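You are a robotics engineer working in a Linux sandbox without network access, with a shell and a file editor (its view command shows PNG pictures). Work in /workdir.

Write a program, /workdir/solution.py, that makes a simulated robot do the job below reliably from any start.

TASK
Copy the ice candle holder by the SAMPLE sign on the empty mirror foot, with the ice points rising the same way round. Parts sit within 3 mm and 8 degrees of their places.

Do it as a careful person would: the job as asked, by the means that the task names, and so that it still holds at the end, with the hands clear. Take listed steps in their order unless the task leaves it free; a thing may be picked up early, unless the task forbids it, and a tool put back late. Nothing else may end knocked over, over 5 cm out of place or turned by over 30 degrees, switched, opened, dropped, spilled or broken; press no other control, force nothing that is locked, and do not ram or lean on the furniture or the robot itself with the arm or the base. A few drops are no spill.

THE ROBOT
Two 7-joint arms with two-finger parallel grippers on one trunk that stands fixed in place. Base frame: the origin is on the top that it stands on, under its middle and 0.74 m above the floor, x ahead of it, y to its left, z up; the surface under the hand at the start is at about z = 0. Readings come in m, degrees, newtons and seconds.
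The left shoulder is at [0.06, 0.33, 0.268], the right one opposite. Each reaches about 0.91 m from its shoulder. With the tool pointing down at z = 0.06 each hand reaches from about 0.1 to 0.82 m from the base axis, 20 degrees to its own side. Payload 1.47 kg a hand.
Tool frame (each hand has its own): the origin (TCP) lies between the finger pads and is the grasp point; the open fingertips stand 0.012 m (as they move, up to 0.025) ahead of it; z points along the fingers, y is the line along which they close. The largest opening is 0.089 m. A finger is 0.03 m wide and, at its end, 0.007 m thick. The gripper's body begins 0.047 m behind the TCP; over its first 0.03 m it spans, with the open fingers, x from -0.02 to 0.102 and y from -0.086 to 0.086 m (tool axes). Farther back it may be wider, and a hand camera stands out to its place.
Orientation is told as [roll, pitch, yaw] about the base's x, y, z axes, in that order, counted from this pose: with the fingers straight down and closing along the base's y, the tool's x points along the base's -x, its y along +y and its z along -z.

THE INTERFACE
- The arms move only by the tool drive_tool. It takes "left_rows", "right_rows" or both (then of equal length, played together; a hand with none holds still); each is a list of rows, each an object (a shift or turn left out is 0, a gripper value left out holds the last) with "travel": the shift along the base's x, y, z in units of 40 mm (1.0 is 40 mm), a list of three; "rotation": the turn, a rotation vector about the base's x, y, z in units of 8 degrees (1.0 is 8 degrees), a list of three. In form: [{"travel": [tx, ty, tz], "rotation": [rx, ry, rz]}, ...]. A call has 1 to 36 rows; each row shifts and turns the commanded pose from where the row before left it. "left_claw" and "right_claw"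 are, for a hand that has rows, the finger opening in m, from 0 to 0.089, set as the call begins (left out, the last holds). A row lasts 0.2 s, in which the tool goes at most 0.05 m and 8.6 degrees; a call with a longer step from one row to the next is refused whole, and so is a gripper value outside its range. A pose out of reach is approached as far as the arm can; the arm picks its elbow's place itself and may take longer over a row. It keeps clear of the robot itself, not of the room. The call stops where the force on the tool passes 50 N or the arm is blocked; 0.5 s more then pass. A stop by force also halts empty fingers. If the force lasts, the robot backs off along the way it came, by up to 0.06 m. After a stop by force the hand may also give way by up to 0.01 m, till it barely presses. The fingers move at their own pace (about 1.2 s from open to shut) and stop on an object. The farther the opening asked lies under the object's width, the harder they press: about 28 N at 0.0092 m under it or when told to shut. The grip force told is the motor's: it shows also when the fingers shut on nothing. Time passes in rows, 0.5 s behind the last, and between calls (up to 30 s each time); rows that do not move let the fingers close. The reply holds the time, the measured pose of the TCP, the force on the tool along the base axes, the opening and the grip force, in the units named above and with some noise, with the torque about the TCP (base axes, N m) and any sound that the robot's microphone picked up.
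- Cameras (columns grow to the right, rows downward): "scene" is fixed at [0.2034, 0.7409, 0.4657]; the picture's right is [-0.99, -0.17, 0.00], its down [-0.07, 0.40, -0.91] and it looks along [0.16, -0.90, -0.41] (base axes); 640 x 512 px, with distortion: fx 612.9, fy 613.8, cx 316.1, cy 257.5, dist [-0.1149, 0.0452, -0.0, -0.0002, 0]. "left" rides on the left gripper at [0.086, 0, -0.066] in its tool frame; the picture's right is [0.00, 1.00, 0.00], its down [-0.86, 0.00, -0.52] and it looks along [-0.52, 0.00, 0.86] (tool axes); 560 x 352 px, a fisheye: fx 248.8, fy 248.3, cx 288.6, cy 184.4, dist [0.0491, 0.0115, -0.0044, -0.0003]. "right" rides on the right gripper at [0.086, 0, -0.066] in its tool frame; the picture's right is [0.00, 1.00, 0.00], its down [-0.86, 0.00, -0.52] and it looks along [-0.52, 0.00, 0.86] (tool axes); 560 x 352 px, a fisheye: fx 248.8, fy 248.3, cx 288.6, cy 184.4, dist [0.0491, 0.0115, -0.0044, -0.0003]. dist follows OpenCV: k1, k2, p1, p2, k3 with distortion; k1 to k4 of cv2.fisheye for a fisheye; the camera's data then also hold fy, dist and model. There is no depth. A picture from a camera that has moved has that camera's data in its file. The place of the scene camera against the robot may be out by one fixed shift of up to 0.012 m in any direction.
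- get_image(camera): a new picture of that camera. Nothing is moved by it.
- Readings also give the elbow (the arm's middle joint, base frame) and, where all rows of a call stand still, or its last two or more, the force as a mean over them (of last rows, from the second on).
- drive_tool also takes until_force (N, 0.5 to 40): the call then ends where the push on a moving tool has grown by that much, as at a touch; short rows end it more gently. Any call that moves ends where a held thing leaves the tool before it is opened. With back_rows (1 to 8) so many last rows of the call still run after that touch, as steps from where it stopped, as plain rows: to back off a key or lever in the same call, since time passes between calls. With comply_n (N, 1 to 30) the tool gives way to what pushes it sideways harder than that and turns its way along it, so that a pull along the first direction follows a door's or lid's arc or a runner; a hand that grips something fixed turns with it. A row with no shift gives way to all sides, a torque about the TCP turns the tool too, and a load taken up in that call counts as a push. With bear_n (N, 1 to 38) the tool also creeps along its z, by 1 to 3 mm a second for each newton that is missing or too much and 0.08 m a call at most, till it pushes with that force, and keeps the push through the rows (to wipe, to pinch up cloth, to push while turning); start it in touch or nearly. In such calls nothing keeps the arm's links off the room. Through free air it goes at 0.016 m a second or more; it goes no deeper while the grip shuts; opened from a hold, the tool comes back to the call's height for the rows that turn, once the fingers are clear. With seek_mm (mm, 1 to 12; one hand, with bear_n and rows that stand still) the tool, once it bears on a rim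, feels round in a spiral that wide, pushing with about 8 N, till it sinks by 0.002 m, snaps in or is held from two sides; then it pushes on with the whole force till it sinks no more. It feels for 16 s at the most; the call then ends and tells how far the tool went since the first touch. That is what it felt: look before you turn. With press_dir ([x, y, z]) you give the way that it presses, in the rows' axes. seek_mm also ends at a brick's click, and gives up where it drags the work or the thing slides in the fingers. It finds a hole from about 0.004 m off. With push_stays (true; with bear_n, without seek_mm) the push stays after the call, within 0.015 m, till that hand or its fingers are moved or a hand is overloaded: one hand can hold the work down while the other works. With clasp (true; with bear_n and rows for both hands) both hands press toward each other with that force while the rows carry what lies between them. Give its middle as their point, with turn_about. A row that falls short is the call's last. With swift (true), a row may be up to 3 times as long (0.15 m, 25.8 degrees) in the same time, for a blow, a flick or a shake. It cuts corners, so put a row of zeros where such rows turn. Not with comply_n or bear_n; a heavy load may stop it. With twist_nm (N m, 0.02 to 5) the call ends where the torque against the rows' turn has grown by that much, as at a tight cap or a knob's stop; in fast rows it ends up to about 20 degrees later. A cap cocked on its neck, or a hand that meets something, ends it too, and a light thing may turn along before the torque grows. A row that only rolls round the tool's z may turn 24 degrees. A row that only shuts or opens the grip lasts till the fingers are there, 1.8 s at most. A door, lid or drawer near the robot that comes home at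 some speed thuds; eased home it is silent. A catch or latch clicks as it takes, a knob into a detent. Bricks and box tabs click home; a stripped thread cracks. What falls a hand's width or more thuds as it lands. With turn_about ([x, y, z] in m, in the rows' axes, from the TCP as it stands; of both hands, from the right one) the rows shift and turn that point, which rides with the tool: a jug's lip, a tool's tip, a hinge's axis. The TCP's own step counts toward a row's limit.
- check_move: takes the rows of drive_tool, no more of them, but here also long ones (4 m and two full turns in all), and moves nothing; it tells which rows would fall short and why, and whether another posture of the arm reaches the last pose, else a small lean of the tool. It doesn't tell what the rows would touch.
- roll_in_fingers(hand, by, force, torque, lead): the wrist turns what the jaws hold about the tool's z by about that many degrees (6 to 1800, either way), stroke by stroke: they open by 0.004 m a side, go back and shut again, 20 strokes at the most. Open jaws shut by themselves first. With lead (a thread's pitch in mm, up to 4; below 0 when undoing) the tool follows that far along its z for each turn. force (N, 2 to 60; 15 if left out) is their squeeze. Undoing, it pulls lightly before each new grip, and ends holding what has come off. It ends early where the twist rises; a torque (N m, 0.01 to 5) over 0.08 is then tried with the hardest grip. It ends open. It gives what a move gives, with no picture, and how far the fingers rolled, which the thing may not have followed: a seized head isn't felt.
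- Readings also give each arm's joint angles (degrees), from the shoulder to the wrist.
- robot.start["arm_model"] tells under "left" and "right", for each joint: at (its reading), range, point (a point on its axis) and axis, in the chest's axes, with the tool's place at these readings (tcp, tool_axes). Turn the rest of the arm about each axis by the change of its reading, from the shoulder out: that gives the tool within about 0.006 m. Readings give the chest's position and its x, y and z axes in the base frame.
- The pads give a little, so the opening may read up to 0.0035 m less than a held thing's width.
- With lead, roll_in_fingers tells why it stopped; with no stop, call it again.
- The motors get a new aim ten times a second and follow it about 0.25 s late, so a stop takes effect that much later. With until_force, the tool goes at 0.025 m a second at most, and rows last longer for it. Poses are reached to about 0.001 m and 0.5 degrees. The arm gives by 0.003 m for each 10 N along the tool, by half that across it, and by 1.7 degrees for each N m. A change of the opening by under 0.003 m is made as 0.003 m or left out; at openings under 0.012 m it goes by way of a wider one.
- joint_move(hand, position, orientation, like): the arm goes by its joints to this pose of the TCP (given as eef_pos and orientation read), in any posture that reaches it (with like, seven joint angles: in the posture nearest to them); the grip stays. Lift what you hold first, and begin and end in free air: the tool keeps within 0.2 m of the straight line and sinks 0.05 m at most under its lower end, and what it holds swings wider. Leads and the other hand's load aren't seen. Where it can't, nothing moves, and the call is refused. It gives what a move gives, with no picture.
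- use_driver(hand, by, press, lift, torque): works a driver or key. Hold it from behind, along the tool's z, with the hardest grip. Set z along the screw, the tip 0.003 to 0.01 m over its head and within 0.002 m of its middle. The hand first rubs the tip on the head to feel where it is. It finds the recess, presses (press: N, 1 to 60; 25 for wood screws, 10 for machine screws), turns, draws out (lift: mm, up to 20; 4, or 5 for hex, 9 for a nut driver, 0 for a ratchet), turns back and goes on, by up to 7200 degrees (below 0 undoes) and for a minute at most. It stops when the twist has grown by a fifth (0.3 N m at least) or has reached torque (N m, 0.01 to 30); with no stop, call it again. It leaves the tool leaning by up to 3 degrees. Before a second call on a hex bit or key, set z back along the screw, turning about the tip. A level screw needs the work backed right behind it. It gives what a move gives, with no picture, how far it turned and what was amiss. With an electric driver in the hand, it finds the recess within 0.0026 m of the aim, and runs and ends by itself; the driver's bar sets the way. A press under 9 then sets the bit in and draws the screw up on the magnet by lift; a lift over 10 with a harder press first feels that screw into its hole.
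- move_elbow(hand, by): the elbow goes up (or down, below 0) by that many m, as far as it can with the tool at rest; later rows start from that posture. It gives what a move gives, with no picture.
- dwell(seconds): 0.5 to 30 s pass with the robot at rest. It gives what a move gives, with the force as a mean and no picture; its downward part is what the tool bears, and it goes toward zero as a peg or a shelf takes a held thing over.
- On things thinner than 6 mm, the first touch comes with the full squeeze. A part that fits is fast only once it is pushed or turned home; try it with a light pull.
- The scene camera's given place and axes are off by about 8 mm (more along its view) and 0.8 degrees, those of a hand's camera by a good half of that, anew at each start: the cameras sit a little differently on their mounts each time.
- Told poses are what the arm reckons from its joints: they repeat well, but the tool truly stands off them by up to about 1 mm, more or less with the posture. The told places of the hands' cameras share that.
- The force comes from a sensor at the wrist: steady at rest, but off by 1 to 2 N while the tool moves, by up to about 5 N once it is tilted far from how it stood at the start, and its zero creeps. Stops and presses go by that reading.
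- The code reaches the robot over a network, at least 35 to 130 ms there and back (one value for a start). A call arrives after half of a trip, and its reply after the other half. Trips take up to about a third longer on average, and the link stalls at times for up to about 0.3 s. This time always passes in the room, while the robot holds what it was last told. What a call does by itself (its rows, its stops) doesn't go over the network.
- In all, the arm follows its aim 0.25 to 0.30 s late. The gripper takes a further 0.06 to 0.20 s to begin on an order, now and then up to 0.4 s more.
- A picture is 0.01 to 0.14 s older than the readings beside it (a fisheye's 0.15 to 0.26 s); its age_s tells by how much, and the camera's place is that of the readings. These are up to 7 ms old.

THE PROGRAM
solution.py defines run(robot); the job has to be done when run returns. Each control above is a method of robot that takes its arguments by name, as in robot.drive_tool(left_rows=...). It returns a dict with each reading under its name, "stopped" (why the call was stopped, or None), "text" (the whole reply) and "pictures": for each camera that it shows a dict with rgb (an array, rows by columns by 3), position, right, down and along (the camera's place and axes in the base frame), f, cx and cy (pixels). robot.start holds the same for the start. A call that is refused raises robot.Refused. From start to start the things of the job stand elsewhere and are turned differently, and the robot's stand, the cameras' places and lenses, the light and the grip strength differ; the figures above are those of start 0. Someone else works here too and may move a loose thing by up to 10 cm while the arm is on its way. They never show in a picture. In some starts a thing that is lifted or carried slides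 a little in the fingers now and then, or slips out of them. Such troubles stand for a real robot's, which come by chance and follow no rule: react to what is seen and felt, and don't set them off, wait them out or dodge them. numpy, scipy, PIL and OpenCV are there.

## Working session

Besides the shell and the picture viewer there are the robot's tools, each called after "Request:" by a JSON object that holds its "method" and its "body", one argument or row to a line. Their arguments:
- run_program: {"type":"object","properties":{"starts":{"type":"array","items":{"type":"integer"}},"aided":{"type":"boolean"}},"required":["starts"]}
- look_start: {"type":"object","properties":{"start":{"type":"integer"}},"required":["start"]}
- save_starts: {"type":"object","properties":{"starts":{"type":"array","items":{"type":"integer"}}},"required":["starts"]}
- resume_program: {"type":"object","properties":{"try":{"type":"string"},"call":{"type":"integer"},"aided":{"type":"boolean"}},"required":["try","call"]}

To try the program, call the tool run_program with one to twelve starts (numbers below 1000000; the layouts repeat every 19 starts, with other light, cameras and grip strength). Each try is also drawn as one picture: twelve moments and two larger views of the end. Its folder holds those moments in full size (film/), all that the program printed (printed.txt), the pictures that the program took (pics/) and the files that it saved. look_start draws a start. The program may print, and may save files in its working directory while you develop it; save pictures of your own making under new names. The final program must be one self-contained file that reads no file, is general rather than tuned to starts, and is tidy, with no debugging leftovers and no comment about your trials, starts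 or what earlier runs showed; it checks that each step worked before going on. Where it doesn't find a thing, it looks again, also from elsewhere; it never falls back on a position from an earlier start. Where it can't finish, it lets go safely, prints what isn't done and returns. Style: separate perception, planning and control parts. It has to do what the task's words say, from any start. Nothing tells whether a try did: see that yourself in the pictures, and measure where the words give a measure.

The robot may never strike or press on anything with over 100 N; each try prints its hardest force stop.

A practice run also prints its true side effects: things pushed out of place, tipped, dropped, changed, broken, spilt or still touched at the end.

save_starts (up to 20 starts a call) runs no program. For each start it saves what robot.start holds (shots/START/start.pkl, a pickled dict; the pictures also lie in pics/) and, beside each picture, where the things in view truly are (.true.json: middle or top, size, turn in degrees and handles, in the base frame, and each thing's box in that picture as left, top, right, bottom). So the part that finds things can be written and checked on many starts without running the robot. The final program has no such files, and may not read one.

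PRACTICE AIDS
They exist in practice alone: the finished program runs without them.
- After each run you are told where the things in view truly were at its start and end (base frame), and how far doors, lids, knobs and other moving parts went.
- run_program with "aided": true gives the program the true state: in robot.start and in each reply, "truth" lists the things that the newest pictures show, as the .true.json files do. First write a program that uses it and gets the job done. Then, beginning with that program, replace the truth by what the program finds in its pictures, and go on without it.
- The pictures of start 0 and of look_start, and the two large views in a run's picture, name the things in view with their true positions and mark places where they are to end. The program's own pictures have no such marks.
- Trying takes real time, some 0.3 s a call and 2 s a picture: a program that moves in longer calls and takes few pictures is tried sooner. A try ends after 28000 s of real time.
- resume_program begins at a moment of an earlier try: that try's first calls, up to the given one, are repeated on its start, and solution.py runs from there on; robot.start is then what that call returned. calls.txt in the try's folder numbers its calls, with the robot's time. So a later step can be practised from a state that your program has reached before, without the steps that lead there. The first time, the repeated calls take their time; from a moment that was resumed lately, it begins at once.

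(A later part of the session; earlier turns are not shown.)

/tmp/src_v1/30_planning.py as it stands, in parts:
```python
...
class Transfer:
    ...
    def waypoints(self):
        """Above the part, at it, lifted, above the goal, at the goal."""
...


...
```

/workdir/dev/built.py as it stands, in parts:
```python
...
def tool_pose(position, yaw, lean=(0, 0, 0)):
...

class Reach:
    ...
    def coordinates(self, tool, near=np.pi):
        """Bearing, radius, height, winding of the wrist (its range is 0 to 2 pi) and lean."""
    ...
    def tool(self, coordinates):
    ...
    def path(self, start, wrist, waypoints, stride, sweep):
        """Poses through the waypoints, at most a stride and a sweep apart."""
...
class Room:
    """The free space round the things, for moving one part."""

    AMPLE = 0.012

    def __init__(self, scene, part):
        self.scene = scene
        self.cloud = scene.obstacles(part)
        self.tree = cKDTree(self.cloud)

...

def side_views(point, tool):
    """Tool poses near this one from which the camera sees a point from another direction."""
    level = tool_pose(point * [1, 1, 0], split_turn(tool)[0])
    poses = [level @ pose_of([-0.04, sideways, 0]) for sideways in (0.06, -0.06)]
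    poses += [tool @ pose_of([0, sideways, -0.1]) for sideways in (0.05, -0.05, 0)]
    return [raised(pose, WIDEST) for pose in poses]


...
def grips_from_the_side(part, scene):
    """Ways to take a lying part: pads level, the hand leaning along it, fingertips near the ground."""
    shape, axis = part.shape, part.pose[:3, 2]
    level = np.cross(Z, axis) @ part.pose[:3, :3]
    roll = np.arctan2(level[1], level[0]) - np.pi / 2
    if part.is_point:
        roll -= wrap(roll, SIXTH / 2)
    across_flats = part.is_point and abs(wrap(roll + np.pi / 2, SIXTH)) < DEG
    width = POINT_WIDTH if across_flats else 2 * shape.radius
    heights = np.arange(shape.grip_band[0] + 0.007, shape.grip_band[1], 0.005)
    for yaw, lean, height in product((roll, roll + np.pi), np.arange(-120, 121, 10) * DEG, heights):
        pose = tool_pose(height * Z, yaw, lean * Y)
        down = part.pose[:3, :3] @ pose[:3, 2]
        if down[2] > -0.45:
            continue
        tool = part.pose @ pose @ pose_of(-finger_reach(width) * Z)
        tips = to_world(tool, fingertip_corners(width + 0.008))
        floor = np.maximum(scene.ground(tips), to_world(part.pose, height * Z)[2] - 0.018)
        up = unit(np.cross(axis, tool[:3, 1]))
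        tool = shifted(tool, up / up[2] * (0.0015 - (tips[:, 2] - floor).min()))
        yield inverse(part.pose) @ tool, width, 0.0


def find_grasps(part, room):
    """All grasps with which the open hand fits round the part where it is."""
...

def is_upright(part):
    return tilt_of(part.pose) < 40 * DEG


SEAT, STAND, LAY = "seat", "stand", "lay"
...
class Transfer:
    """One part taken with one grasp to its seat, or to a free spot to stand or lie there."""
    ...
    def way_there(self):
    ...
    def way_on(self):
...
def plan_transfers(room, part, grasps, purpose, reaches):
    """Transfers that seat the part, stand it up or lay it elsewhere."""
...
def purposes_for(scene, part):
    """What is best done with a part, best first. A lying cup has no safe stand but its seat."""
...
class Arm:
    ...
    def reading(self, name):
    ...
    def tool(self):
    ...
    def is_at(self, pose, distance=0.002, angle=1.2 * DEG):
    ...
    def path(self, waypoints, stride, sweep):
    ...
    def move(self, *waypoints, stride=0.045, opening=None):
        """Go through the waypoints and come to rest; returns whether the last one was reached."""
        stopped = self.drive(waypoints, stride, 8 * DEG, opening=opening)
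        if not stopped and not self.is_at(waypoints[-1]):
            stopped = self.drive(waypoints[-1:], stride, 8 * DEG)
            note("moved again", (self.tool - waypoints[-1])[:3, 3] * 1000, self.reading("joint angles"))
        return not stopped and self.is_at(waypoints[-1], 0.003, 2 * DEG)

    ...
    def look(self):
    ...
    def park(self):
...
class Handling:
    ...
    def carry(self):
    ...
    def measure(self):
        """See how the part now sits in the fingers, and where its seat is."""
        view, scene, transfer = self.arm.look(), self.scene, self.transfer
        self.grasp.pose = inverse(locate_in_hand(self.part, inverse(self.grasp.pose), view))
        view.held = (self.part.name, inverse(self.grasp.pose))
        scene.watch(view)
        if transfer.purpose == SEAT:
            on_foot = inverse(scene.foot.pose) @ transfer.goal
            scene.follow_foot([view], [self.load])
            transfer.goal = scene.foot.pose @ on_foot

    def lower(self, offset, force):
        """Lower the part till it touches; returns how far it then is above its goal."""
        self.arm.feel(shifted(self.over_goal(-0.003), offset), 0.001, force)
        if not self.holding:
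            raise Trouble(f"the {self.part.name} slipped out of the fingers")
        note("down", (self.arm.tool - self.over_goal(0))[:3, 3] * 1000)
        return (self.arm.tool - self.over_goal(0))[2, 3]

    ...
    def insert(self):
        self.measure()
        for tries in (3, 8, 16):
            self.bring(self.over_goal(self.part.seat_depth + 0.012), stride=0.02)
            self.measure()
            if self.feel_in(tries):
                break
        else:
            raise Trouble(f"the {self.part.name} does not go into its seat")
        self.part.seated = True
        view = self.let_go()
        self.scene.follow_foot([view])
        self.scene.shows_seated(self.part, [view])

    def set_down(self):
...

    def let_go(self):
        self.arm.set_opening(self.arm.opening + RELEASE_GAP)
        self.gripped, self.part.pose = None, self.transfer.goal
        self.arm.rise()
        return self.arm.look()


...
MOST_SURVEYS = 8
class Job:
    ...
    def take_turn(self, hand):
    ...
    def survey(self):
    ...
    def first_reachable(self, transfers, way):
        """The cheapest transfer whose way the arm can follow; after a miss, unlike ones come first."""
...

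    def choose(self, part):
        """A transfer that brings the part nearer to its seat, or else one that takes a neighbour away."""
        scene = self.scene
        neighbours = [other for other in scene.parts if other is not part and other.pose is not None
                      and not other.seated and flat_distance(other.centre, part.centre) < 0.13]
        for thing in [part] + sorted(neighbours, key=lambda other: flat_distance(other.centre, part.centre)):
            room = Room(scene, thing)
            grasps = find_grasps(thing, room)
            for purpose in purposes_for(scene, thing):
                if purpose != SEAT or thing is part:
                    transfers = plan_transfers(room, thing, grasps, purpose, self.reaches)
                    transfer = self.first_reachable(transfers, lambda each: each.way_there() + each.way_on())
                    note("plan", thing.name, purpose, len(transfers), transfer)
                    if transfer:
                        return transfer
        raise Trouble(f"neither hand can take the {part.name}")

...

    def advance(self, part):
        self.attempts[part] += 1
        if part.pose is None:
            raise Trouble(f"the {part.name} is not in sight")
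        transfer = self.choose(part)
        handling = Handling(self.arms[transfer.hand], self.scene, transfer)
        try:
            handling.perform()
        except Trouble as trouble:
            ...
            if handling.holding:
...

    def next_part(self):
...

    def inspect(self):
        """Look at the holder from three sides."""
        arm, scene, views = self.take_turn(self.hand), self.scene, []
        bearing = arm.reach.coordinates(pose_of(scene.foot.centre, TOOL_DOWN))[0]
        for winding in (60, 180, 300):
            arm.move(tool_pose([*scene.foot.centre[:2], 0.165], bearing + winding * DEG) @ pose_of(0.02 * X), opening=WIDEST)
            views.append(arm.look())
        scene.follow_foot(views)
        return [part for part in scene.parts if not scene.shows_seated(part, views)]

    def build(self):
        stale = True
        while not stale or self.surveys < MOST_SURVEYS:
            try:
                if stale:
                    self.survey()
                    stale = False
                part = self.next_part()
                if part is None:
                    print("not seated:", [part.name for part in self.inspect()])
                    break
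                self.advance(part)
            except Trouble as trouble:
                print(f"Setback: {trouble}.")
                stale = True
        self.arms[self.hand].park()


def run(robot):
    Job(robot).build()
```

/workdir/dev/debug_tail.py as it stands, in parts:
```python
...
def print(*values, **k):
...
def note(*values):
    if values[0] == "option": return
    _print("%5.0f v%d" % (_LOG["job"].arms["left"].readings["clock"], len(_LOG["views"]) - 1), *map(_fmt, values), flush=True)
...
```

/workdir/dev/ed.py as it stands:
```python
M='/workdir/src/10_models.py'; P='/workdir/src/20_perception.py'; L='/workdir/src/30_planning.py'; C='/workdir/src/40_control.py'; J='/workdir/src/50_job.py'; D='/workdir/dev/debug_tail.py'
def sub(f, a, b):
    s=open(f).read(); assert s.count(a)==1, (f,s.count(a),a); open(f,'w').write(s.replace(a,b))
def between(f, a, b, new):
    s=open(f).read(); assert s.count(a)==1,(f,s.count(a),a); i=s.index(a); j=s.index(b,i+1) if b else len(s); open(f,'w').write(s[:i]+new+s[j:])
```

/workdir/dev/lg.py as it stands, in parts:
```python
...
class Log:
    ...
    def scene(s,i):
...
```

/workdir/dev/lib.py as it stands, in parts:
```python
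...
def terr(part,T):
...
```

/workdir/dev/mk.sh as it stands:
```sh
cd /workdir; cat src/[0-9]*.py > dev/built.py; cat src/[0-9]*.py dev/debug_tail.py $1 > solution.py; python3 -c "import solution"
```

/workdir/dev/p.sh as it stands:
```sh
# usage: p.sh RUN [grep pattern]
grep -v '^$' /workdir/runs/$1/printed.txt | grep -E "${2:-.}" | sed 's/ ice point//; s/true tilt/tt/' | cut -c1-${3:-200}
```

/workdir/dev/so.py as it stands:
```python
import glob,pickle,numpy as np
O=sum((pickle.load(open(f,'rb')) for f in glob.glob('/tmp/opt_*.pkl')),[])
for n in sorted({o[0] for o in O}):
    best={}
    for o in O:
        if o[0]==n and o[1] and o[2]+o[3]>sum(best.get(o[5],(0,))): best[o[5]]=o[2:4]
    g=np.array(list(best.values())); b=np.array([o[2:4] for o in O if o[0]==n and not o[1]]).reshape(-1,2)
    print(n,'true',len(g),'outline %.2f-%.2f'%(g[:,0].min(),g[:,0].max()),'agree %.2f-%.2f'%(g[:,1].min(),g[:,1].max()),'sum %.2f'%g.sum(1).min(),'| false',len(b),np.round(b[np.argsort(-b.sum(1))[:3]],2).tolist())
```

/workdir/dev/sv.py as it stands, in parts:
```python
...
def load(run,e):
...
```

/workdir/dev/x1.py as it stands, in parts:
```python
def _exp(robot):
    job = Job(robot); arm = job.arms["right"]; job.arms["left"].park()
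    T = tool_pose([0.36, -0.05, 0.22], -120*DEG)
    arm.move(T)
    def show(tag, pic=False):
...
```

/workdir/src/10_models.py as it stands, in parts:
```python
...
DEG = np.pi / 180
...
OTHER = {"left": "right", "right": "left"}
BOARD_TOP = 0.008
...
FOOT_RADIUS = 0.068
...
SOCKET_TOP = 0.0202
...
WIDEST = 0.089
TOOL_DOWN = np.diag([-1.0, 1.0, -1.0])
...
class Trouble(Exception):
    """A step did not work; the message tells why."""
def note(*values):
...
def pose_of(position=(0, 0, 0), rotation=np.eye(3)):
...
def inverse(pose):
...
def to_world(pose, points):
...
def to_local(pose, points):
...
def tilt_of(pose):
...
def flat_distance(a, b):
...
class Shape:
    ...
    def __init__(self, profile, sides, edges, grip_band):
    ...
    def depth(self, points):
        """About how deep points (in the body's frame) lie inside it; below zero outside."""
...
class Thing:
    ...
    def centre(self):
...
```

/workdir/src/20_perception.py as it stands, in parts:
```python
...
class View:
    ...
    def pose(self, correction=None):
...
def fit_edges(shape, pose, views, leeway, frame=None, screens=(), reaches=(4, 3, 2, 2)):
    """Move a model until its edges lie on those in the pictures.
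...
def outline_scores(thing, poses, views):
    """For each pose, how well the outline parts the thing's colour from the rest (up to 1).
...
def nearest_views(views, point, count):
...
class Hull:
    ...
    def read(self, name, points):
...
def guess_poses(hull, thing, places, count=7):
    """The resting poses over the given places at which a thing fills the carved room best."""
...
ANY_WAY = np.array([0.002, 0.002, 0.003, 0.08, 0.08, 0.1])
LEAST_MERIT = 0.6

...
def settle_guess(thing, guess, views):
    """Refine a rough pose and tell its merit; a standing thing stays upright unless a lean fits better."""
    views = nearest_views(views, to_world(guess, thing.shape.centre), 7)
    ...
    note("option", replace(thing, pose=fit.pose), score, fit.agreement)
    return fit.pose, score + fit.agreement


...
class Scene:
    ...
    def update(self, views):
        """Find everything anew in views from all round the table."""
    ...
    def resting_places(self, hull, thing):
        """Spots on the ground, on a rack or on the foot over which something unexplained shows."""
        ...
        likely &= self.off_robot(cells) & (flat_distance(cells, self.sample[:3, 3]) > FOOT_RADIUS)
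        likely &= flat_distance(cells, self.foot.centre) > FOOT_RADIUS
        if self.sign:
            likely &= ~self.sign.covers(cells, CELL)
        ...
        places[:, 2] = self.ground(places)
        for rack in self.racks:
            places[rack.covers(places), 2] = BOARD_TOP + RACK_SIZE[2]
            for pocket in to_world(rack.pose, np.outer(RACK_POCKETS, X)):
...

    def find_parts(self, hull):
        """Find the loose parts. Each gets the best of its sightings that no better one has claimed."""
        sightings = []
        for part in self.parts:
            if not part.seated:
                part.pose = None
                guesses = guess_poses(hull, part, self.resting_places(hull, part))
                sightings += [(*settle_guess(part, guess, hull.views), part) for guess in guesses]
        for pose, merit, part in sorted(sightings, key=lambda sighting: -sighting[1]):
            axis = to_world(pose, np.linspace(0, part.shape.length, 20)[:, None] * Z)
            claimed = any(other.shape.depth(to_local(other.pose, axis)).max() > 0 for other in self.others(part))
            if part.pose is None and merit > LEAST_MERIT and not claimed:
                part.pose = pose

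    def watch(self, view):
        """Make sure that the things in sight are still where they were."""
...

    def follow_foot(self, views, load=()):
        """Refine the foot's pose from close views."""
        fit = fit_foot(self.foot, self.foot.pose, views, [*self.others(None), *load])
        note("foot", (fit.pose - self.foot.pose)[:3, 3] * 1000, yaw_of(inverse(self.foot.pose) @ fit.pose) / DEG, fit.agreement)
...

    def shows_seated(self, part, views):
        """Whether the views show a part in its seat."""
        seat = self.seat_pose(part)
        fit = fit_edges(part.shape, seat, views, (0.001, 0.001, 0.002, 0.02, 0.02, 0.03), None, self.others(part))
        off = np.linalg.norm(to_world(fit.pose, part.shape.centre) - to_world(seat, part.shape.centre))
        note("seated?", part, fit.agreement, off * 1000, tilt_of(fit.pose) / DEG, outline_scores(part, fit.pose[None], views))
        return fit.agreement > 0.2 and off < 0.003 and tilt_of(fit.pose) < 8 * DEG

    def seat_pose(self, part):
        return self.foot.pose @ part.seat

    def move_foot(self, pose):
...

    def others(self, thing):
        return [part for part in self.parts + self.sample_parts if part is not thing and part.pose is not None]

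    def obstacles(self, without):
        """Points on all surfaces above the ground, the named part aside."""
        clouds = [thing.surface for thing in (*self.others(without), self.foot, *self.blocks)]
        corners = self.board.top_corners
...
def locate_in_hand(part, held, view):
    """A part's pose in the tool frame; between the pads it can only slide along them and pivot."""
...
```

```bash
cd /workdir/dev; cat > /tmp/e.py <<'EOF'
from ed import *
between(P,"    def find_parts(self, hull):","    def watch(self",'''    def find_parts(self, hull):
        """Find the loose parts: of all sets of sightings that do not overlap, the one of most merit."""
        loose = [part for part in self.parts if not part.seated]
        sets = [(0.0, [])]
        for part in loose:
            guesses = guess_poses(hull, part, self.resting_places(hull, part))
            sightings = [settle_guess(part, guess, hull.views) for guess in guesses]
            sightings.append((LEAST_MERIT, replace(part, pose=None)))
            sets = [(total + merit, chosen + [seen]) for total, chosen in sets for merit, seen in sightings
                    if not any(overlap(seen, other) for other in chosen + self.seated + self.sample_parts)]
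            sets = sorted(sets, key=lambda each: -each[0])[:40]
        for part, seen in zip(loose, sets[0][1]):
            part.pose = seen.pose

''')
sub(P,"    return fit.pose, score + fit.agreement\n",'''    return score + fit.agreement, replace(thing, pose=fit.pose)


def overlap(thing, other):
    """Whether the axis of one thing runs through the other."""
    if thing.pose is None or other.pose is None or flat_distance(thing.centre, other.centre) > 0.12:
        return False
    axis = to_world(thing.pose, np.linspace(0.003, thing.shape.length - 0.003, 20)[:, None] * Z)
    return other.shape.depth(to_local(other.pose, axis)).max() > 0
''')
sub(P,'"""Refine a rough pose and tell its merit; a standing thing stays upright unless a lean fits better."""','"""The merit of a rough pose, and the thing in it once refined; upright unless a lean fits better."""')
sub(P,"LEAST_MERIT = 0.6","LEAST_MERIT = 0.65")
EOF
python3 - <<'EOF'
import sys; sys.path.insert(0,'/workdir/dev'); exec(open('/tmp/e.py').read())
EOF
python3 so.py; export OMP_NUM_THREADS=1; time python3 sv.py sv0 sv1 sv8 sv9 008_start2:0 007_start0; for r in 007_start0 007_start1; do sh p.sh $r "seated\? (tea|cand)|in hand.*(tea|cand)" 220; done
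```

```text
102 mm te true 19 outline 0.71-0.92 agree 0.39-0.58 sum 1.14 | false 97 [[0.75, 0.48], [0.65, 0.44], [0.63, 0.41]]
42 mm cle true 12 outline 0.80-0.94 agree 0.36-0.62 sum 1.25 | false 71 [[0.72, 0.5], [0.71, 0.49], [0.67, 0.5]]
54 mm tea true 12 outline 0.94-1.00 agree 0.43-0.58 sum 1.37 | false 65 [[0.92, 0.47], [0.88, 0.48], [0.86, 0.49]]
66 mm cle true 16 outline 0.62-0.89 agree 0.36-0.64 sum 1.11 | false 95 [[0.64, 0.51], [0.72, 0.41], [0.54, 0.4]]
78 mm tea true 13 outline 0.82-1.00 agree 0.45-0.61 sum 1.34 | false 76 [[0.89, 0.53], [0.56, 0.55], [0.62, 0.45]]
90 mm cle true 19 outline 0.64-0.87 agree 0.33-0.61 sum 1.00 | false 114 [[0.56, 0.42], [0.47, 0.44], [0.53, 0.36]]
candle cu true 19 outline 0.44-0.65 agree 0.64-0.91 sum 1.10 | false 114 [[0.41, 0.35], [0.37, 0.38], [0.39, 0.35]]
tea light true 19 outline 0.70-0.85 agree 0.59-0.73 sum 1.33 | false 114 [[0.74, 0.41], [0.65, 0.48], [0.66, 0.46]]
('sv0', 0)  worst 1.3 blocks 4 12s
('sv1', 0)  worst 1.2 blocks 4 13s
('sv8', 0)  worst 0.9 blocks 4 14s
('sv9', 0)  worst 1.6 blocks 4 13s
('008_start2', 13)  worst 1.1 blocks 4 13s
('007_start0', 13)  worst 1.3 blocks 4 12s
('007_start0', 57)  worst 1.0 blocks 4 7s
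  120 v21 in hand [-0.67 0.10 -0.14] [0.02 -0.97 -0.01] 0.4407 0.4407 0.0199 54 mm tea at [357.1 66.1 164.2] tilt 0.7 | err [1.1 0.10 1.2] tt 0 yawerr -0
  122 v22 in hand [-0.27 -0.06 0.08] [0.02 -0.56 -0.01] 0.4716 0.4716 0.0199 54 mm tea at [356.8 66.9 67.4] tilt 0.7 | err [0.83 -0.06 1.4] tt 1 yawerr -0
  190 v31 in hand [0.39 -0.11 -0.51] [0.03 -0.11 0.02] 0.4617 0.4617 0.0226 78 mm tea at [511.3 284.7 176.6] tilt 0.2 | err [0.29 0.70 1.6] tt 0 yawerr -6
  192 v32 in hand [0.31 -0.05 -0.19] [0.03 0.22 -0.00] 0.438 0.438 0.0226 78 mm tea at [511.8 284.2 67.1] tilt 0.3 | err [-0.17 1.2 2.1] tt 0 yawerr -6
  224 v36 in hand [-0.34 -0.01 0.63] [0.02 -0.82 -0.01] 0.4202 0.4202 0.0199 78 mm tea at [391.6 -9.6 175.2] tilt 0.7 | err [0.59 -0.56 2.2] tt 0 yawerr -0
  226 v37 in hand [-0.96 0.17 -0.21] [0.06 -0.78 0.00] 0.3373 0.3373 0.0199 78 mm tea at [391.7 -8.5 79.5] tilt 1.1 | err [0.75 -0.45 2.5] tt 1 yawerr -0
  262 v41 in hand [2.9 -0.23 -1.8] [0.11 1.6 -0.00] 0.594 0.594 0.0456 candle cu at [355.2 19.0 168.7] tilt 1.8 | err [2.2 -0.98 2.7] tt 2
  264 v42 in hand [-1.8 0.58 4.2] [-0.02 -1.4 0.00] 0.1801 0.5845 0.0452 candle cu at [352.1 18.3 71.1] tilt 1.4 | err [-3.9 -0.72 -1.9] tt 2
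  439 v60 in hand [1.9 0.33 -1.5] [0.12 1.5 -0.00] 0.6954 0.6954 0.0464 candle cu at [353.8 18.5 169.4] tilt 1.4 | err [1.8 -0.49 2.4] tt 1
  441 v61 in hand [0.20 0.19 -0.19] [0.06 0.01 -0.00] 0.6851 0.6851 0.0464 candle cu at [352.9 18.1 74.6] tilt 0.1 | err [1.9 -0.88 2.6] tt 1
  450 v62 seated? candle cu at [353.0 18.9 50.3] tilt 0.0 | err [0.96 -1.1 0.32] tt 0 0.7368 1.941 0.3697 [0.10]
  470 v65 in hand [-0.31 0.86 0.84] [-0.02 1.6 -0.00] 0.7308 0.7308 0.0367 tea light at [352.5 17.1 155.4] tilt 1.6 | err [0.55 -0.92 0.44] tt 0
  471 v66 in hand [-0.43 -0.02 0.73] [-0.00 0.33 0.00] 0.8077 0.8077 0.0367 tea light at [352.5 17.7 110.9] tilt 0.5 | err [-0.46 -2.3 -0.13] tt 1
  481 v67 seated? tea light at [353.0 19.0 89.3] tilt 0.0 | err [1.0 -0.95 -0.72] tt 0 0.65 1.353 0.6915 [0.20]
  558 v80 seated? candle cu at [352.5 18.7 49.0] tilt 0.0 | err [0.53 -1.3 -1.0] tt 0 0.5223 0.33 1.036 [0.09]
  558 v80 seated? tea light at [352.5 18.7 88.0] tilt 0.0 | err [-0.47 -1.3 -2.0] tt 0 0.625 2.796 0.6355 [0.28]
  136 v21 in hand [-0.52 0.40 0.32] [-0.01 -0.54 -0.00] 0.5545 0.5545 0.0231 54 mm tea at [499.6 235.4 162.5] tilt 0.7 | err [-0.40 1.4 1.5] tt 1 yawerr 0
  138 v22 in hand [-0.24 -0.06 0.23] [-0.00 -0.09 0.02] 0.6171 0.6171 0.0231 54 mm tea at [500.0 235.9 53.4] tilt 0.4 | err [-0.98 0.92 1.4] tt 1 yawerr 0
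  166 v26 in hand [-0.13 0.13 -1.1] [0.00 0.35 -0.01] 0.446 0.446 0.0199 54 mm tea at [360.9 8.6 165.4] tilt 0.4 | err [-1.1 0.57 1.4] tt 0 yawerr -1
  169 v27 in hand [0.22 0.03 -0.28] [0.00 0.09 -0.00] 0.393 0.393 0.0199 54 mm tea at [362.0 8.2 68.8] tilt 0.3 | err [-0.98 0.20 1.8] tt 1 yawerr -1
  298 v50 in hand [-0.49 -0.00 -0.69] [-0.11 0.08 -0.00] 0.5878 0.5878 0.0199 78 mm tea at [403.3 -63.2 177.4] tilt 0.1 | err [-0.73 0.85 1.4] tt 0 yawerr 0
  301 v51 in hand [0.09 0.16 0.12] [-0.08 0.45 -0.01] 0.5441 0.5441 0.0199 78 mm tea at [403.4 -64.0 80.3] tilt 0.5 | err [-0.55 2.0 1.3] tt 0 yawerr 0
  340 v55 in hand [2.3 0.16 -1.4] [0.02 1.1 -0.00] 0.6885 0.6885 0.0464 candle cu at [364.3 -40.0 168.4] tilt 1.1 | err [1.3 -0.03 2.4] tt 0
  342 v56 in hand [1.3 -0.21 -0.76] [0.06 0.52 -0.00] 0.6366 0.6366 0.0464 candle cu at [362.4 -39.6 76.1] tilt 0.4 | err [2.4 0.35 3.1] tt 1
  351 v57 seated? candle cu at [361.9 -40.1 50.6] tilt 0.0 | err [-0.10 0.91 0.56] tt 0 0.6835 2.221 0.4581 [0.10]
  371 v60 in hand [-0.07 0.01 0.22] [0.02 0.71 -0.00] 0.6998 0.6998 0.0367 tea light at [361.9 -39.7 156.6] tilt 0.8 | err [-0.13 0.25 0.57] tt 0
  373 v61 in hand [-0.36 0.26 0.62] [0.00 0.17 -0.00] 0.84 0.84 0.0367 tea light at [361.8 -40.4 111.5] tilt 0.3 | err [-1.2 0.63 0.45] tt 1
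  382 v62 seated? tea light at [362.2 -40.1 89.9] tilt 0.0 | err [-0.79 -0.10 -0.11] tt 0 0.5149 1.025 0.551 [0.12]
  462 v75 seated? candle cu at [362.0 -40.1 50.0] tilt 0.0 | err [0.03 0.91 -0.05] tt 0 0.5447 0.6295 0.1682 [0.11]
  462 v75 seated? tea light at [362.0 -40.1 89.0] tilt 0.0 | err [-0.97 -0.09 -1.0] tt 0 0.6633 2.686 0.5028 [0.29]
real	0m47.388s
user	1m23.947s
sys	0m2.429s
```

```bash
cd /workdir/dev; cat > t12.py <<'EOF'
# in-hand bias: t12.py RUN.. 
from lg import *
import collections
S=collections.defaultdict(list)
for run in sys.argv[1:]:
    L=Log(run)
    for i,r in enumerate(L.R):
        if not r.get('held') or not r.get('nominal'): continue
        sc=L.scene(i); part=[p for p in sc.parts if p.name==r['held'][0]][0]; v=L[i]
        now=locate_in_hand(part,r['nominal'][1],v)
        t,_=terr(replace(part,pose=v.tool@now),r['truth'])
        f=lambda h: to_local(v.tool,to_world(v.tool@h,part.shape.centre))-to_local(v.tool,np.array(t['centre']))
        S[part.name[:9] if not part.is_point else part.colour].append(np.r_[f(r['nominal'][1]),f(now),(now-r['nominal'][1])[:3,3]]*1000)
for k,a in S.items():
    a=np.array(a); print(k,len(a),'\n nominal err, fit err, base change\n med',np.median(a,0),'\n sd ',a.std(0))
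    if len(a)<12: print(a)
EOF
python3 t12.py 007_start0 007_start1 008_start3 008_start4 008_start5 008_start6 008_start7
```

```text
clear 25 
 nominal err, fit err, base change
 med [-0.09 -0.1  -0.19 -0.26  0.3  -1.24 -0.1   0.38 -1.09] 
 sd  [0.62 0.41 0.67 0.52 0.53 0.67 1.46 0.29 0.65]
teal 32 
 nominal err, fit err, base change
 med [-0.33 -0.07 -0.02 -0.66  0.37 -0.9  -0.68  0.37 -0.75] 
 sd  [0.78 0.38 0.32 0.78 0.4  0.39 0.5  0.29 0.26]
```

```bash
cd /workdir/dev; cat > t13.py <<'EOF'
from sv import *
def two(job):
    views,sc,T=load(*job); sc.update(views); s=str(job)
    for p in sc.parts:
        m,seen=settle_guess(p,sc.seat_pose(p),views)
        vs=nearest_views(views,seen.centre,7); fit=fit_edges(p.shape, sc.seat_pose(p), vs, (0.001, 0.001, 0.002, 0.02, 0.02, 0.03), None, sc.others(p))
        s+=f'\n  {p.name[:9]} seated {p.seated} merit {m:.2f} off {(seen.pose-sc.seat_pose(p))[:3,3]*1000} agree {fit.agreement:.2f} outline {outline_scores(p,fit.pose[None],vs)[0]:.2f} off {(fit.pose-sc.seat_pose(p))[:3,3]*1000}'
    return s
with Pool(2) as p:
    for r in p.imap(two,[('008_start3',107),('008_start4',136),('007_start0',57),('008_start6',90)]): print(r)
EOF
OMP_NUM_THREADS=1 python3 t13.py; sh p.sh 008_start4 "" 200 | awk '$1>=575 && $1<=640' | head -40
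```

```text
('008_start3', 107)
  42 mm cle seated True merit 0.52 off [0.4  0.02 0.11] agree 0.37 outline 0.18 off [1.06 0.12 2.32]
  54 mm tea seated True merit 1.32 off [0.56 0.29 0.18] agree 0.51 outline 0.92 off [0.53 0.09 1.1 ]
  66 mm cle seated True merit 0.90 off [ 1.04 -0.61  0.23] agree 0.40 outline 0.52 off [ 0.61 -0.59  1.64]
  78 mm tea seated True merit 1.25 off [-0.07 -0.37  0.23] agree 0.53 outline 0.85 off [-0.43  0.32  1.2 ]
  90 mm cle seated False merit 0.23 off [-7.49 -2.26  0.01] agree 0.19 outline 0.01 off [-0.43 -0.02 -1.13]
  102 mm te seated False merit 0.15 off [4.15 3.46 0.01] agree 0.15 outline 0.00 off [ 0.28 -0.81 -2.52]
  candle cu seated False merit 0.27 off [ 1.54 -2.01  0.02] agree 0.22 outline 0.03 off [1.42 0.15 2.06]
  tea light seated False merit 0.18 off [ 0.22 -0.9  -0.03] agree 0.14 outline 0.04 off [-1.18  0.88  0.76]
('008_start4', 136)
  42 mm cle seated True merit 0.50 off [-0.77  0.88 -0.05] agree 0.36 outline 0.19 off [ 0.93 -0.47  1.5 ]
  54 mm tea seated True merit 1.24 off [ 0.85 -0.22  0.12] agree 0.46 outline 0.85 off [ 0.73 -0.49  1.03]
  66 mm cle seated False merit 0.32 off [-1.04 -0.53 -0.02] agree 0.23 outline 0.09 off [-0.03  0.15 -0.55]
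  78 mm tea seated True merit 1.27 off [ 0.08 -0.71  0.21] agree 0.52 outline 0.89 off [-0.14 -0.5   1.42]
  90 mm cle seated False merit 0.28 off [-1.76 -0.31 -0.05] agree 0.20 outline 0.03 off [-0.51 -0.43  0.34]
  102 mm te seated False merit 0.17 off [ 2.58  5.19 -0.06] agree 0.23 outline -0.01 off [-1.45  0.05 -1.48]
  candle cu seated False merit 0.31 off [-1.08 -0.76 -0.06] agree 0.24 outline 0.07 off [ 2.27 -0.81 -0.66]
  tea light seated False merit 0.24 off [-5.43 -1.78 -0.02] agree 0.15 outline 0.06 off [ 0.51 -0.09  0.39]
('007_start0', 57)
  42 mm cle seated True merit 0.61 off [0.35 0.01 0.09] agree 0.37 outline 0.20 off [ 0.87 -0.14  1.17]
  54 mm tea seated True merit 1.34 off [ 0.35 -0.04  0.09] agree 0.51 outline 0.88 off [-0.1  -0.1   0.79]
  66 mm cle seated True merit 0.90 off [ 0.33 -0.09  0.22] agree 0.45 outline 0.47 off [-0.37 -0.4   1.02]
  78 mm tea seated True merit 1.34 off [ 0.46 -0.26  0.25] agree 0.57 outline 0.92 off [0.19 0.05 1.08]
  90 mm cle seated False merit 0.25 off [-5.43  0.11  0.01] agree 0.22 outline 0.02 off [ 0.23  0.4  -0.13]
  102 mm te seated False merit 0.17 off [ 8.23  2.27 -0.04] agree 0.17 outline -0.00 off [ 0.12 -0.49 -0.31]
  candle cu seated False merit 0.29 off [ 0.03 -1.85  0.01] agree 0.22 outline 0.08 off [ 1.72 -0.08 -1.  ]
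  tea light seated False merit 0.25 off [-1.24  2.1  -0.08] agree 0.15 outline 0.08 off [-0.69  1.53 -0.82]
('008_start6', 90)
  42 mm cle seated True merit 0.32 off [-10.27  -1.14  -0.01] agree 0.39 outline 0.05 off [ 0.6  -0.33  1.68]
  54 mm tea seated True merit 1.40 off [ 0.92 -0.4   0.05] agree 0.50 outline 0.93 off [ 1.05 -0.47  0.64]
  66 mm cle seated True merit 0.94 off [ 0.36 -0.17  0.15] agree 0.44 outline 0.52 off [0.41 0.09 1.06]
  78 mm tea seated True merit 1.32 off [ 0.09 -0.5   0.16] agree 0.54 outline 0.86 off [-0.39 -0.29  0.82]
  90 mm cle seated False merit 0.20 off [-3.13  7.64  0.  ] agree 0.19 outline -0.00 off [-0.21 -0.35 -0.23]
  102 mm te seated False merit 0.19 off [-0.09 -0.37  0.01] agree 0.20 outline 0.00 off [ 0.77 -0.78  2.67]
  candle cu seated False merit 0.28 off [ 5.48  1.24 -0.08] agree 0.24 outline 0.03 off [0.51 0.04 3.77]
  tea light seated False merit 0.21 off [ 6.25 -3.72 -0.03] agree 0.14 outline 0.03 off [-0.93 -1.13  1.05]
  575 v116 stopped  [0.50 -0.40 0.20] [0.04 0.10 0.00]
  575 v116 down [-0.23 0.43 1.2]
  579 v117 plan candle cup seat 0 None
  579 v117 plan candle cup stand 0 None
  579 v117 plan candle cup lay 0 None
  579 v117 plan 90 mm clear stand 7860 right stand cost 0.78 open 0.038 len 0.022 pick [299.7 -233.6 93.0] yaw -124 lean [0.00 0.00] place [392.0 -232.0 89.0] yaw -120 lean [0.00 0.00]
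  583 v118 close 0.7125 0.523 90 mm cle at [300.7 -233.4 57.0] tilt 0.0 | err [-0.26 -0.36 0.02] tt 0 yawerr 1 up [-0.00 0.00 1.0]
  586 v119 close 0.7597 0.5037 90 mm cle at [301.1 -233.4 57.1] tilt 0.0 | err [0.13 -0.36 0.15] tt 0 yawerr -1 up [-0.00 0.00 1.0]
  593 v119 grip 0.0199 0.02 [-0.33 0.06 0.06] [0.60 -0.20 -0.40]
  598 v120 in hand [-0.34 0.19 -0.63] [0.03 0.23 -0.00] 0.453 0.453 0.0199 90 mm cle at [392.3 -232.6 182.8] tilt 0.4 | err [0.33 0.42 0.82] tt 1 yawerr -0
  601 v121 in hand [7.5 0.23 -1.6] [0.03 7.1 0.02] 0.3029 0.4496 0.0199 90 mm cle at [393.1 -230.8 74.7] tilt 7.4 | err [0.08 0.23 0.73] tt 8 yawerr -0
  603 v121 moved again [1.3 1.6 2.9] [36.6 -6.4 -17.5 147.1 -9.3 44.8 -33.6]
  603 v121 TROUBLE the arm was stopped with the 90 mm clear
  603 v121 aside right stand cost 0.75 open 0.038 len 0.024 pick [394.2 -227.8 94.9] yaw -120 lean [-0.00 -7.1] place [427.5 -205.3 87.0] yaw -90 lean [0.07 -7.3]
  608 v121 moved again [0.30 0.10 -0.86] [35.7 -18.7 -14.7 136.4 -9.6 67.7 -33.6]
  619 v121 stopped  [0.30 -0.30 0.20] [0.02 0.06 0.00]
  619 v121 down [0.41 -0.27 0.78]
  637 v127 elbow right [-0.16 -0.30 0.47] [2.3 -55.0 45.2 155.8 25.7 63.1 48.3]
  638 v127 elbow now [-0.08 -0.40 0.52] [32.1 -41.1 18.9 157.0 -2.2 57.8 72.2] [-0.25 -0.19 -0.15]
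```

```bash
cd /workdir/runs/008_start4; ls; grep -n -E " (59[89]|60[0-9])\.[0-9]" calls.txt | cut -c1-260 | head -20
```

```text
calls.txt
film
film.png
log.pkl
pics
printed.txt
solution.py
342:342 598.1 s drive_tool
343:343 598.2 s get_image
344:344 600.6 s drive_tool
345:345 600.7 s get_image
346:346 602.1 s drive_tool
347:347 603.4 s drive_tool
348:348 603.5 s check_move
349:349 606.4 s drive_tool
350:350 607.6 s drive_tool
351:351 609.5 s drive_tool
```

```bash
cd /workdir/dev; for r in 007_start0 007_start1 008_start3 008_start4 008_start5 008_start6 008_start7; do sh p.sh $r "seated\?" 220 | sed -E 's/ at \[.*(tt [0-9]+)( yawerr -?[0-9]+)?//' ; done | awk '{print}' | cut -c1-80 | paste - - | column -t -s$'\t'
```

```text
bash: column: command not found
```

```bash
cd /workdir/dev; for r in 007_start0 007_start1 008_start3 008_start4 008_start5 008_start6 008_start7; do sh p.sh $r "seated\?" 220 | sed -E 's/ at \[.*(tt [0-9]+)( yawerr -?[0-9]+)?//; s/seated\? //; s/^ *[0-9]+ //' ; done | cut -c1-80 | paste - - - 
```

```text
v18 42 mm cle 0.2872 0.798 0.2524 [0.04]	v23 54 mm tea 0.3738 0.4354 0.1493 [0.87]	v28 66 mm cle 0.4152 0.3334 0.7447 [0.16]
v38 78 mm tea 0.3882 0.5855 0.5139 [0.55]	v62 candle cu 0.7368 1.941 0.3697 [0.10]	v67 tea light 0.65 1.353 0.6915 [0.20]
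v72 90 mm cle 0.3456 0.9435 0.3612 [0.07]	v77 102 mm te 0.6906 0.9947 0.4678 [0.87]	v80 42 mm cle 0.4006 2.198 0.8428 [0.41]
v80 54 mm tea 0.5047 1.334 0.4477 [0.81]	v80 66 mm cle 0.4799 2.36 0.7443 [0.53]	v80 78 mm tea 0.5319 2.145 0.7945 [0.74]
v80 90 mm cle 0.4484 2.083 0.05546 [0.53]	v80 102 mm te 0.4854 1.982 0.5819 [0.73]	v80 candle cu 0.5223 0.33 1.036 [0.09]
v80 tea light 0.625 2.796 0.6355 [0.28]	v18 42 mm cle 0.2703 1.003 0.2638 [0.00]	v28 54 mm tea 0.3285 0.5775 0.6046 [0.45]
v47 66 mm cle 0.1713 0.5427 0.228 [0.00]	v52 78 mm tea 0.5973 0.3525 0.1962 [0.93]	v57 candle cu 0.6835 2.221 0.4581 [0.10]
v62 tea light 0.5149 1.025 0.551 [0.12]	v67 90 mm cle 0.3064 1.848 0.6334 [0.15]	v72 102 mm te 0.7076 0.8305 0.5158 [0.88]
v75 42 mm cle 0.3731 1.299 0.502 [0.37]	v75 54 mm tea 0.4941 1.28 0.6099 [0.84]	v75 66 mm cle 0.4883 1.766 0.8603 [0.48]
v75 78 mm tea 0.6054 1.403 0.2003 [0.77]	v75 90 mm cle 0.5095 1.618 0.2248 [0.52]	v75 102 mm te 0.5869 1.334 0.3032 [0.80]
v75 candle cu 0.5447 0.6295 0.1682 [0.11]	v75 tea light 0.6633 2.686 0.5028 [0.29]	v18 42 mm cle 0.3091 0.7604 0.2882 [0.13]
v23 54 mm tea 0.388 0.07507 0.1023 [0.85]	v29 66 mm cle 0.2937 1.058 0.7186 [0.00]	v34 78 mm tea 0.6694 0.4635 0.1092 [0.93]
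v127 90 mm cle 0.4535 1.391 0.5565 [0.59]	v132 102 mm te 0.6207 1.136 0.6294 [0.77]	v135 42 mm cle 0.2758 1.64 0.2268 [0.32]
v135 54 mm tea 0.4279 1.588 0.3621 [0.80]	v135 66 mm cle 0.3909 2.212 0.4247 [0.41]	v135 78 mm tea 0.499 1.368 0.3467 [0.63]
v135 90 mm cle 0.4025 1.998 0.4089 [0.46]	v135 102 mm te 0.4465 1.623 0.2691 [0.78]	v135 candle cup nowhere 0.1768 2.159 0.6435 [0.02]
v135 tea light 0.1297 1.627 0.306 [0.05]	v18 42 mm cle 0.1808 0.3325 0.2852 [0.07]	v23 54 mm tea 0.4136 0.4719 0.08074 [0.85]
v112 78 mm tea 0.6916 0.1623 0.4383 [0.89]	v23 42 mm cle 0.2805 0.5084 0.3138 [0.20]	v28 54 mm tea 0.497 0.1721 0.5621 [0.92]
v121 78 mm tea 0.5797 0.02354 0.5185 [0.94]	v18 42 mm cle 0.2144 0.2537 0.2589 [0.01]	v23 54 mm tea 0.3808 0.7209 0.0517 [0.95]
v28 66 mm cle 0.5099 0.8987 0.1351 [0.00]	v33 78 mm tea 0.5642 0.393 0.5356 [0.91]	v123 90 mm cle 0.3668 1.267 0.3598 [0.01]
v128 102 mm te 0.6464 1.301 0.3632 [0.90]	v131 42 mm cle 0.3458 1.566 0.4806 [0.42]	v131 54 mm tea 0.51 1.349 0.6722 [0.91]
v131 66 mm cle 0.4385 1.529 0.424 [0.52]	v131 78 mm tea 0.5936 1.371 0.1558 [0.76]	v131 90 mm cle 0.4762 1.816 0.2856 [0.53]
v131 102 mm te 0.586 2.019 0.08974 [0.83]	v131 candle cu 0.2052 4.387 0.9022 [0.06]	v131 tea light 0.1313 1.852 0.3344 [0.03]
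v18 42 mm cle 0.227 0.3157 0.3334 [0.05]	v23 54 mm tea 0.3887 0.475 0.1635 [0.86]	v113 78 mm tea 0.6568 0.2712 0.5219 [0.88]
```

```bash
cd /workdir/dev; cat > /tmp/e.py <<'EOF'
from ed import *
between(P,"    def find_parts(self, hull):","    def watch(self",'''    def sightings(self, hull, part):
        """Where a part may be: in its seat, somewhere else or out of sight; each with its merit."""
        in_seat = replace(part, pose=self.seat_pose(part), seated=True)
        shown = self.shows_seated(part, nearest_views(hull.views, in_seat.centre, 7))
        if shown and part.seated:
            return [(LEAST_MERIT, in_seat)]
        loose = replace(part, pose=None, seated=False)
        guesses = guess_poses(hull, loose, self.resting_places(hull, part))
        fallback = (LEAST_MERIT + 0.3, in_seat) if shown or part.seated else (LEAST_MERIT, loose)
        return [settle_guess(loose, guess, hull.views) for guess in guesses] + [fallback]

    def find_parts(self, hull):
        """Of all sets of sightings in which no two parts overlap, take the one of most merit."""
        sets = [(0.0, [])]
        for part in self.parts:
            sightings = self.sightings(hull, part)
            sets = [(total + merit, chosen + [seen]) for total, chosen in sets for merit, seen in sightings
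                    if not any(overlap(seen, other) for other in chosen + self.sample_parts)]
            sets = sorted(sets, key=lambda each: -each[0])[:60]
        for part, seen in zip(self.parts, sets[0][1]):
            part.pose, part.seated = seen.pose, seen.seated

''')
sub(P,"            return [(LEAST_MERIT, in_seat)]\n","            return [(SURE_MERIT, in_seat), (0, replace(part, pose=None))]\n")
sub(P,"LEAST_MERIT = 0.65","LEAST_MERIT = 0.65\nSURE_MERIT = 3.0")
between(P,"    def shows_seated(self","    def seat_pose",'''    def shows_seated(self, part, views):
        """Whether views from several sides show a part in its seat."""
        seat = self.seat_pose(part)
        screens = [other for other in self.seated if other is not part]
        fit = fit_edges(part.shape, seat, views, (0.001, 0.001, 0.002, 0.02, 0.02, 0.03), None, screens)
        off = to_world(fit.pose, part.shape.centre) - to_world(seat, part.shape.centre)
        merit = fit.agreement + outline_scores(part, fit.pose[None], views)[0]
        note("seated?", part, merit, off * 1000, tilt_of(fit.pose) / DEG)
        return merit > 0.38 and np.all(np.abs(off) < (0.003, 0.003, 0.005)) and tilt_of(fit.pose) < 8 * DEG

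''')
sub(P,"        likely &= flat_distance(cells, self.foot.centre) > FOOT_RADIUS\n","")
sub(P,"        for rack in self.racks:\n            places[rack.covers","        places[flat_distance(places, self.foot.centre) < FOOT_RADIUS, 2] = BOARD_TOP + SOCKET_TOP\n        for rack in self.racks:\n            places[rack.covers")
sub(P,'''    def others(self, thing):
        return [part for part in self.parts + self.sample_parts if part is not thing and part.pose is not None]

    def obstacles(self, without):
        """Points on all surfaces above the ground, the named part aside."""
        clouds = [thing.surface for thing in (*self.others(without), self.foot, *self.blocks)]''','''    def others(self, *without):
        return [part for part in self.parts + self.sample_parts if part not in without and part.pose is not None]

    def obstacles(self, *without):
        """Points on all surfaces above the ground, the named parts aside."""
        clouds = [thing.surface for thing in (*self.others(*without), self.foot, *self.blocks)]''')
sub(P,"self.others(None)","self.others()")
sub(L,'''    """The free space round the things, for moving one part."""''','''    """The free space round the things, the named parts aside."""''')
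sub(L,'''    def __init__(self, scene, part):
        self.scene = scene
        self.cloud = scene.obstacles(part)''','''    def __init__(self, scene, *without):
        self.scene = scene
        self.cloud = scene.obstacles(*without)''')
sub(L,"to_world(part.pose, height * Z)[2] - 0.018)","to_world(part.pose, height * Z)[2] - 0.9 * shape.radius)")
sub(L,'''def is_upright(part):''','''def blockers(scene, part):
    """The loose neighbours that keep the hand from a part, the worst first."""
    near = [other for other in scene.parts if other in scene.others(part) and not other.seated
            and flat_distance(other.centre, part.centre) < 0.15]
    most = len(find_grasps(part, Room(scene, part, *near)))
    left = {other: len(find_grasps(part, Room(scene, part, *set(near) - {other}))) for other in near}
    return sorted((other for other in near if left[other] < most), key=left.get)


def is_upright(part):''')
sub(C,'''        scene.watch(view)
        if transfer.purpose == SEAT:
            on_foot = inverse(scene.foot.pose) @ transfer.goal
            scene.follow_foot([view], [self.load])
            transfer.goal = scene.foot.pose @ on_foot
''','''        if transfer.purpose == SEAT:
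            on_foot = inverse(scene.foot.pose) @ transfer.goal
            scene.follow_foot([view], [self.load])
            transfer.goal = scene.foot.pose @ on_foot
        else:
            scene.watch(view)
''')
sub(C,'''        view = self.let_go()
        self.scene.follow_foot([view])
        self.scene.shows_seated(self.part, [view])
''','''        view = self.let_go()
        self.scene.follow_foot([view])
        self.scene.watch(view)
''')
sub(C,'''self.reading("joint angles"))
        return not stopped and self.is_at(waypoints[-1], 0.003, 2 * DEG)''','''self.reading("joint angles"), self.reading("wrist_force"), self.readings["text"][:200])
        return not stopped and self.is_at(waypoints[-1], 0.005, 2.5 * DEG)''')
sub(C,'''        if not stopped and not self.is_at(waypoints[-1]):
''','''        if not stopped and not self.is_at(waypoints[-1]):
            note("short", (self.tool - waypoints[-1])[:3, 3] * 1000, self.reading("wrist_force"), self.readings["text"][:200])
''')
between(J,"    def choose(self, part):","    def advance(",'''    def transfer_for(self, part, purposes):
        room = Room(self.scene, part)
        grasps = find_grasps(part, room)
        for purpose in purposes:
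            transfers = plan_transfers(room, part, grasps, purpose, self.reaches)
            transfer = self.first_reachable(transfers, lambda each: each.way_there() + each.way_on())
            note("plan", part.name, purpose, len(transfers), transfer)
            if transfer:
                return transfer
        return None

    def choose(self, part):
        """A transfer that brings the part nearer to its seat, or else one that takes a neighbour away."""
        scene = self.scene
        if transfer := self.transfer_for(part, purposes_for(scene, part)):
            return transfer
        for other in blockers(scene, part):
            if transfer := self.transfer_for(other, [each for each in purposes_for(scene, other) if each != SEAT]):
                return transfer
        raise Trouble(f"neither hand can take the {part.name}")

    def put_aside(self, handling):
        """Free the hand: set its load down on a free spot, or else where it came from."""
        arm, room, origin = handling.arm, Room(self.scene, handling.part), handling.transfer.origin
        transfers = plan_transfers(room, handling.load, [handling.grasp], STAND, {arm.hand: arm.reach})
        aside = self.first_reachable(transfers, Transfer.way_on)
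        note("aside", aside)
        for goal in [aside.goal, origin] if aside else [origin]:
            with suppress(Trouble):
                handling.divert(goal)
                break
        handling.let_go()

''')
sub(C,'''    def let_go(self):''','''    def divert(self, goal):
        """Take the part to another goal and lower it there till it rests."""
        self.transfer = replace(self.transfer, origin=self.load.pose, goal=goal, purpose=STAND)
        self.carry()
        self.lower(np.zeros(3), 3, stride=0.004)

    def let_go(self):''')
sub(C,'''    def lower(self, offset, force):''','''    def lower(self, offset, force, stride=0.001):''')
sub(C,"offset), 0.001, force)","offset), stride, force)")
between(J,"    def inspect(self):","def run(robot)",'''    def inspect(self):
        """Look at the holder from three sides and make sure that the parts are in their seats."""
        arm, scene, views = self.take_turn(self.hand), self.scene, []
        for pose in inspection_poses(scene.foot.centre, arm.reach):
            arm.move(pose, opening=WIDEST)
            views.append(arm.look())
        scene.follow_foot(views)
        astray = [part for part in scene.seated if not scene.shows_seated(part, views)]
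        for part in astray:
            part.pose, part.seated = None, False
        if astray:
            raise Trouble(f"the {astray[0].name} does not show in its seat")

    def build(self):
        """Seat part after part; after any setback, look at the whole table anew."""
        while self.surveys < MOST_SURVEYS:
            try:
                self.survey()
                while part := self.next_part():
                    self.advance(part)
                self.inspect()
                break
            except Trouble as trouble:
                print(f"Setback: {trouble}.")

    def finish(self):
        for hand in (self.hand, OTHER[self.hand]):
            with suppress(Trouble):
                self.arms[hand].park()
        missing = [part.name for part in self.scene.parts if not part.seated]
        print(f"Not done. Not in place: {', '.join(missing)}." if missing else "The candle holder is built.")


''')
sub(J,"    Job(robot).build()","    job = Job(robot)\n    job.build()\n    job.finish()")
sub(L,'''def side_views(point, tool):''','''def inspection_poses(centre, reach):
    """Tool poses from which the camera sees the holder from three sides."""
    bearing = reach.coordinates(pose_of(centre, TOOL_DOWN))[0]
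    return [tool_pose([*centre[:2], 0.165], bearing + winding * DEG) @ pose_of(0.02 * X) for winding in (60, 180, 300)]


def side_views(point, tool):''')
sub(D,'''    if values[0] == "option": return''','''    if values[0] == "option" or values[0] == "seated?" and not values[1].seated and values[2] < 0.33: return''')
EOF
python3 -c "exec(open('/tmp/e.py').read())"; export OMP_NUM_THREADS=1; sh mk.sh; time python3 sv.py sv0 sv1 sv8 sv9 008_start2:0 007_start0 008_start3:-1 008_start4:-1 008_start6:-1; python3 t8.py 2 | head -20
```

```text
('sv0', 0)  worst 1.3 blocks 4 13s
('sv1', 0)  worst 1.2 blocks 4 13s
('sv8', 0)  worst 0.9 blocks 4 13s
('sv9', 0)  worst 1.6 blocks 4 13s
('008_start2', 13)  worst 1.1 blocks 4 13s
('007_start0', 13)  worst 1.3 blocks 4 12s
('007_start0', 57)  worst 1.0 blocks 4 8s
('008_start3', 122)  worst 1.5 blocks 4 8s
('008_start4', 136)  worst 1.9 blocks 4 9s
('008_start6', 118)  worst 1.6 blocks 4 9s
== start 2 11.625033855438232
42 mm cle lay 14 820 1.3s left 4.49 0.033 [161.7  64.3  31.5] yaw 168 lean [  0.4 -30.2] -> [352.2 190.3  38.6] yaw -120 lean [ -0. -30.]
42 mm cle lay 65 4656 5.1s left 0.63 0.041 [343.5 175.1  34.1] yaw -120 lean [-0.  0.] -> [343.5 259.1  26.1] yaw -120 lean [-0.  0.]
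42 mm cle stand 68 22 0.4s left 4.29 0.041 [336.4 246.9  29.6] yaw -120 lean [ 0. 50.] -> [353.8 193.   44.1] yaw -120 lean [ -0. -40.]
54 mm tea lay 54 2322 3.5s left 1.30 0.041 [147.  102.8  29.8] yaw -173 lean [  0.2 -17. ] -> [304.9  18.2  37.6] yaw 30 lean [ -0. -20.]
54 mm tea lay 35 1438 3.3s left 1.35 0.041 [304.2  17.8  36.5] yaw 30 lean [  0. -10.] -> [533.8  16.2  28.5] yaw 60 lean [ -0. -10.]
54 mm tea lay 102 3826 7.3s left 1.11 0.041 [538.5  24.3  26.1] yaw 60 lean [0. 0.] -> [538.5 108.3  26.1] yaw 60 lean [0. 0.]
66 mm cle seat 18 190 0.2s right 5.35 0.038 [ 154.6 -291.2   62. ] yaw -147 lean [0. 0.] -> [366.5 -70.7  80.3] yaw -119 lean [ 0. -0.]
78 mm tea seat 98 1014 0.3s right 2.05 0.038 [152.1 -21.1  67.6] yaw 152 lean [  0. -15.] -> [ 371.7 -126.2   85.9] yaw 121 lean [ -0. -15.]
candle cu seat 72 1440 0.2s right 1.49 0.063 [ 442.2 -138.7   79.6] yaw -127 lean [-0.  0.] -> [325.3 -95.3  90.7] yaw -179 lean [0. 0.]
tea light seat 144 1152 0.3s right 3.66 0.056 [ 433.9 -307.    41.4] yaw -124 lean [-0.  0.] -> [325.3 -95.3 102.4] yaw -104 lean [ 0. -0.]
90 mm cle seat 110 664 0.3s right 2.20 0.038 [ 273.  -341.6   91.5] yaw -180 lean [  0. -15.] -> [ 330.4 -150.8   97.9] yaw 121 lean [ -0. -15.]
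102 mm te seat 120 996 0.3s right 1.67 0.038 [ 262.5 -221.5  105.1] yaw -61 lean [-0. -0.] -> [ 284.1 -119.9  111.3] yaw -59 lean [ 0. -0.]
real	0m58.199s
user	1m50.968s
sys	0m3.162s
```

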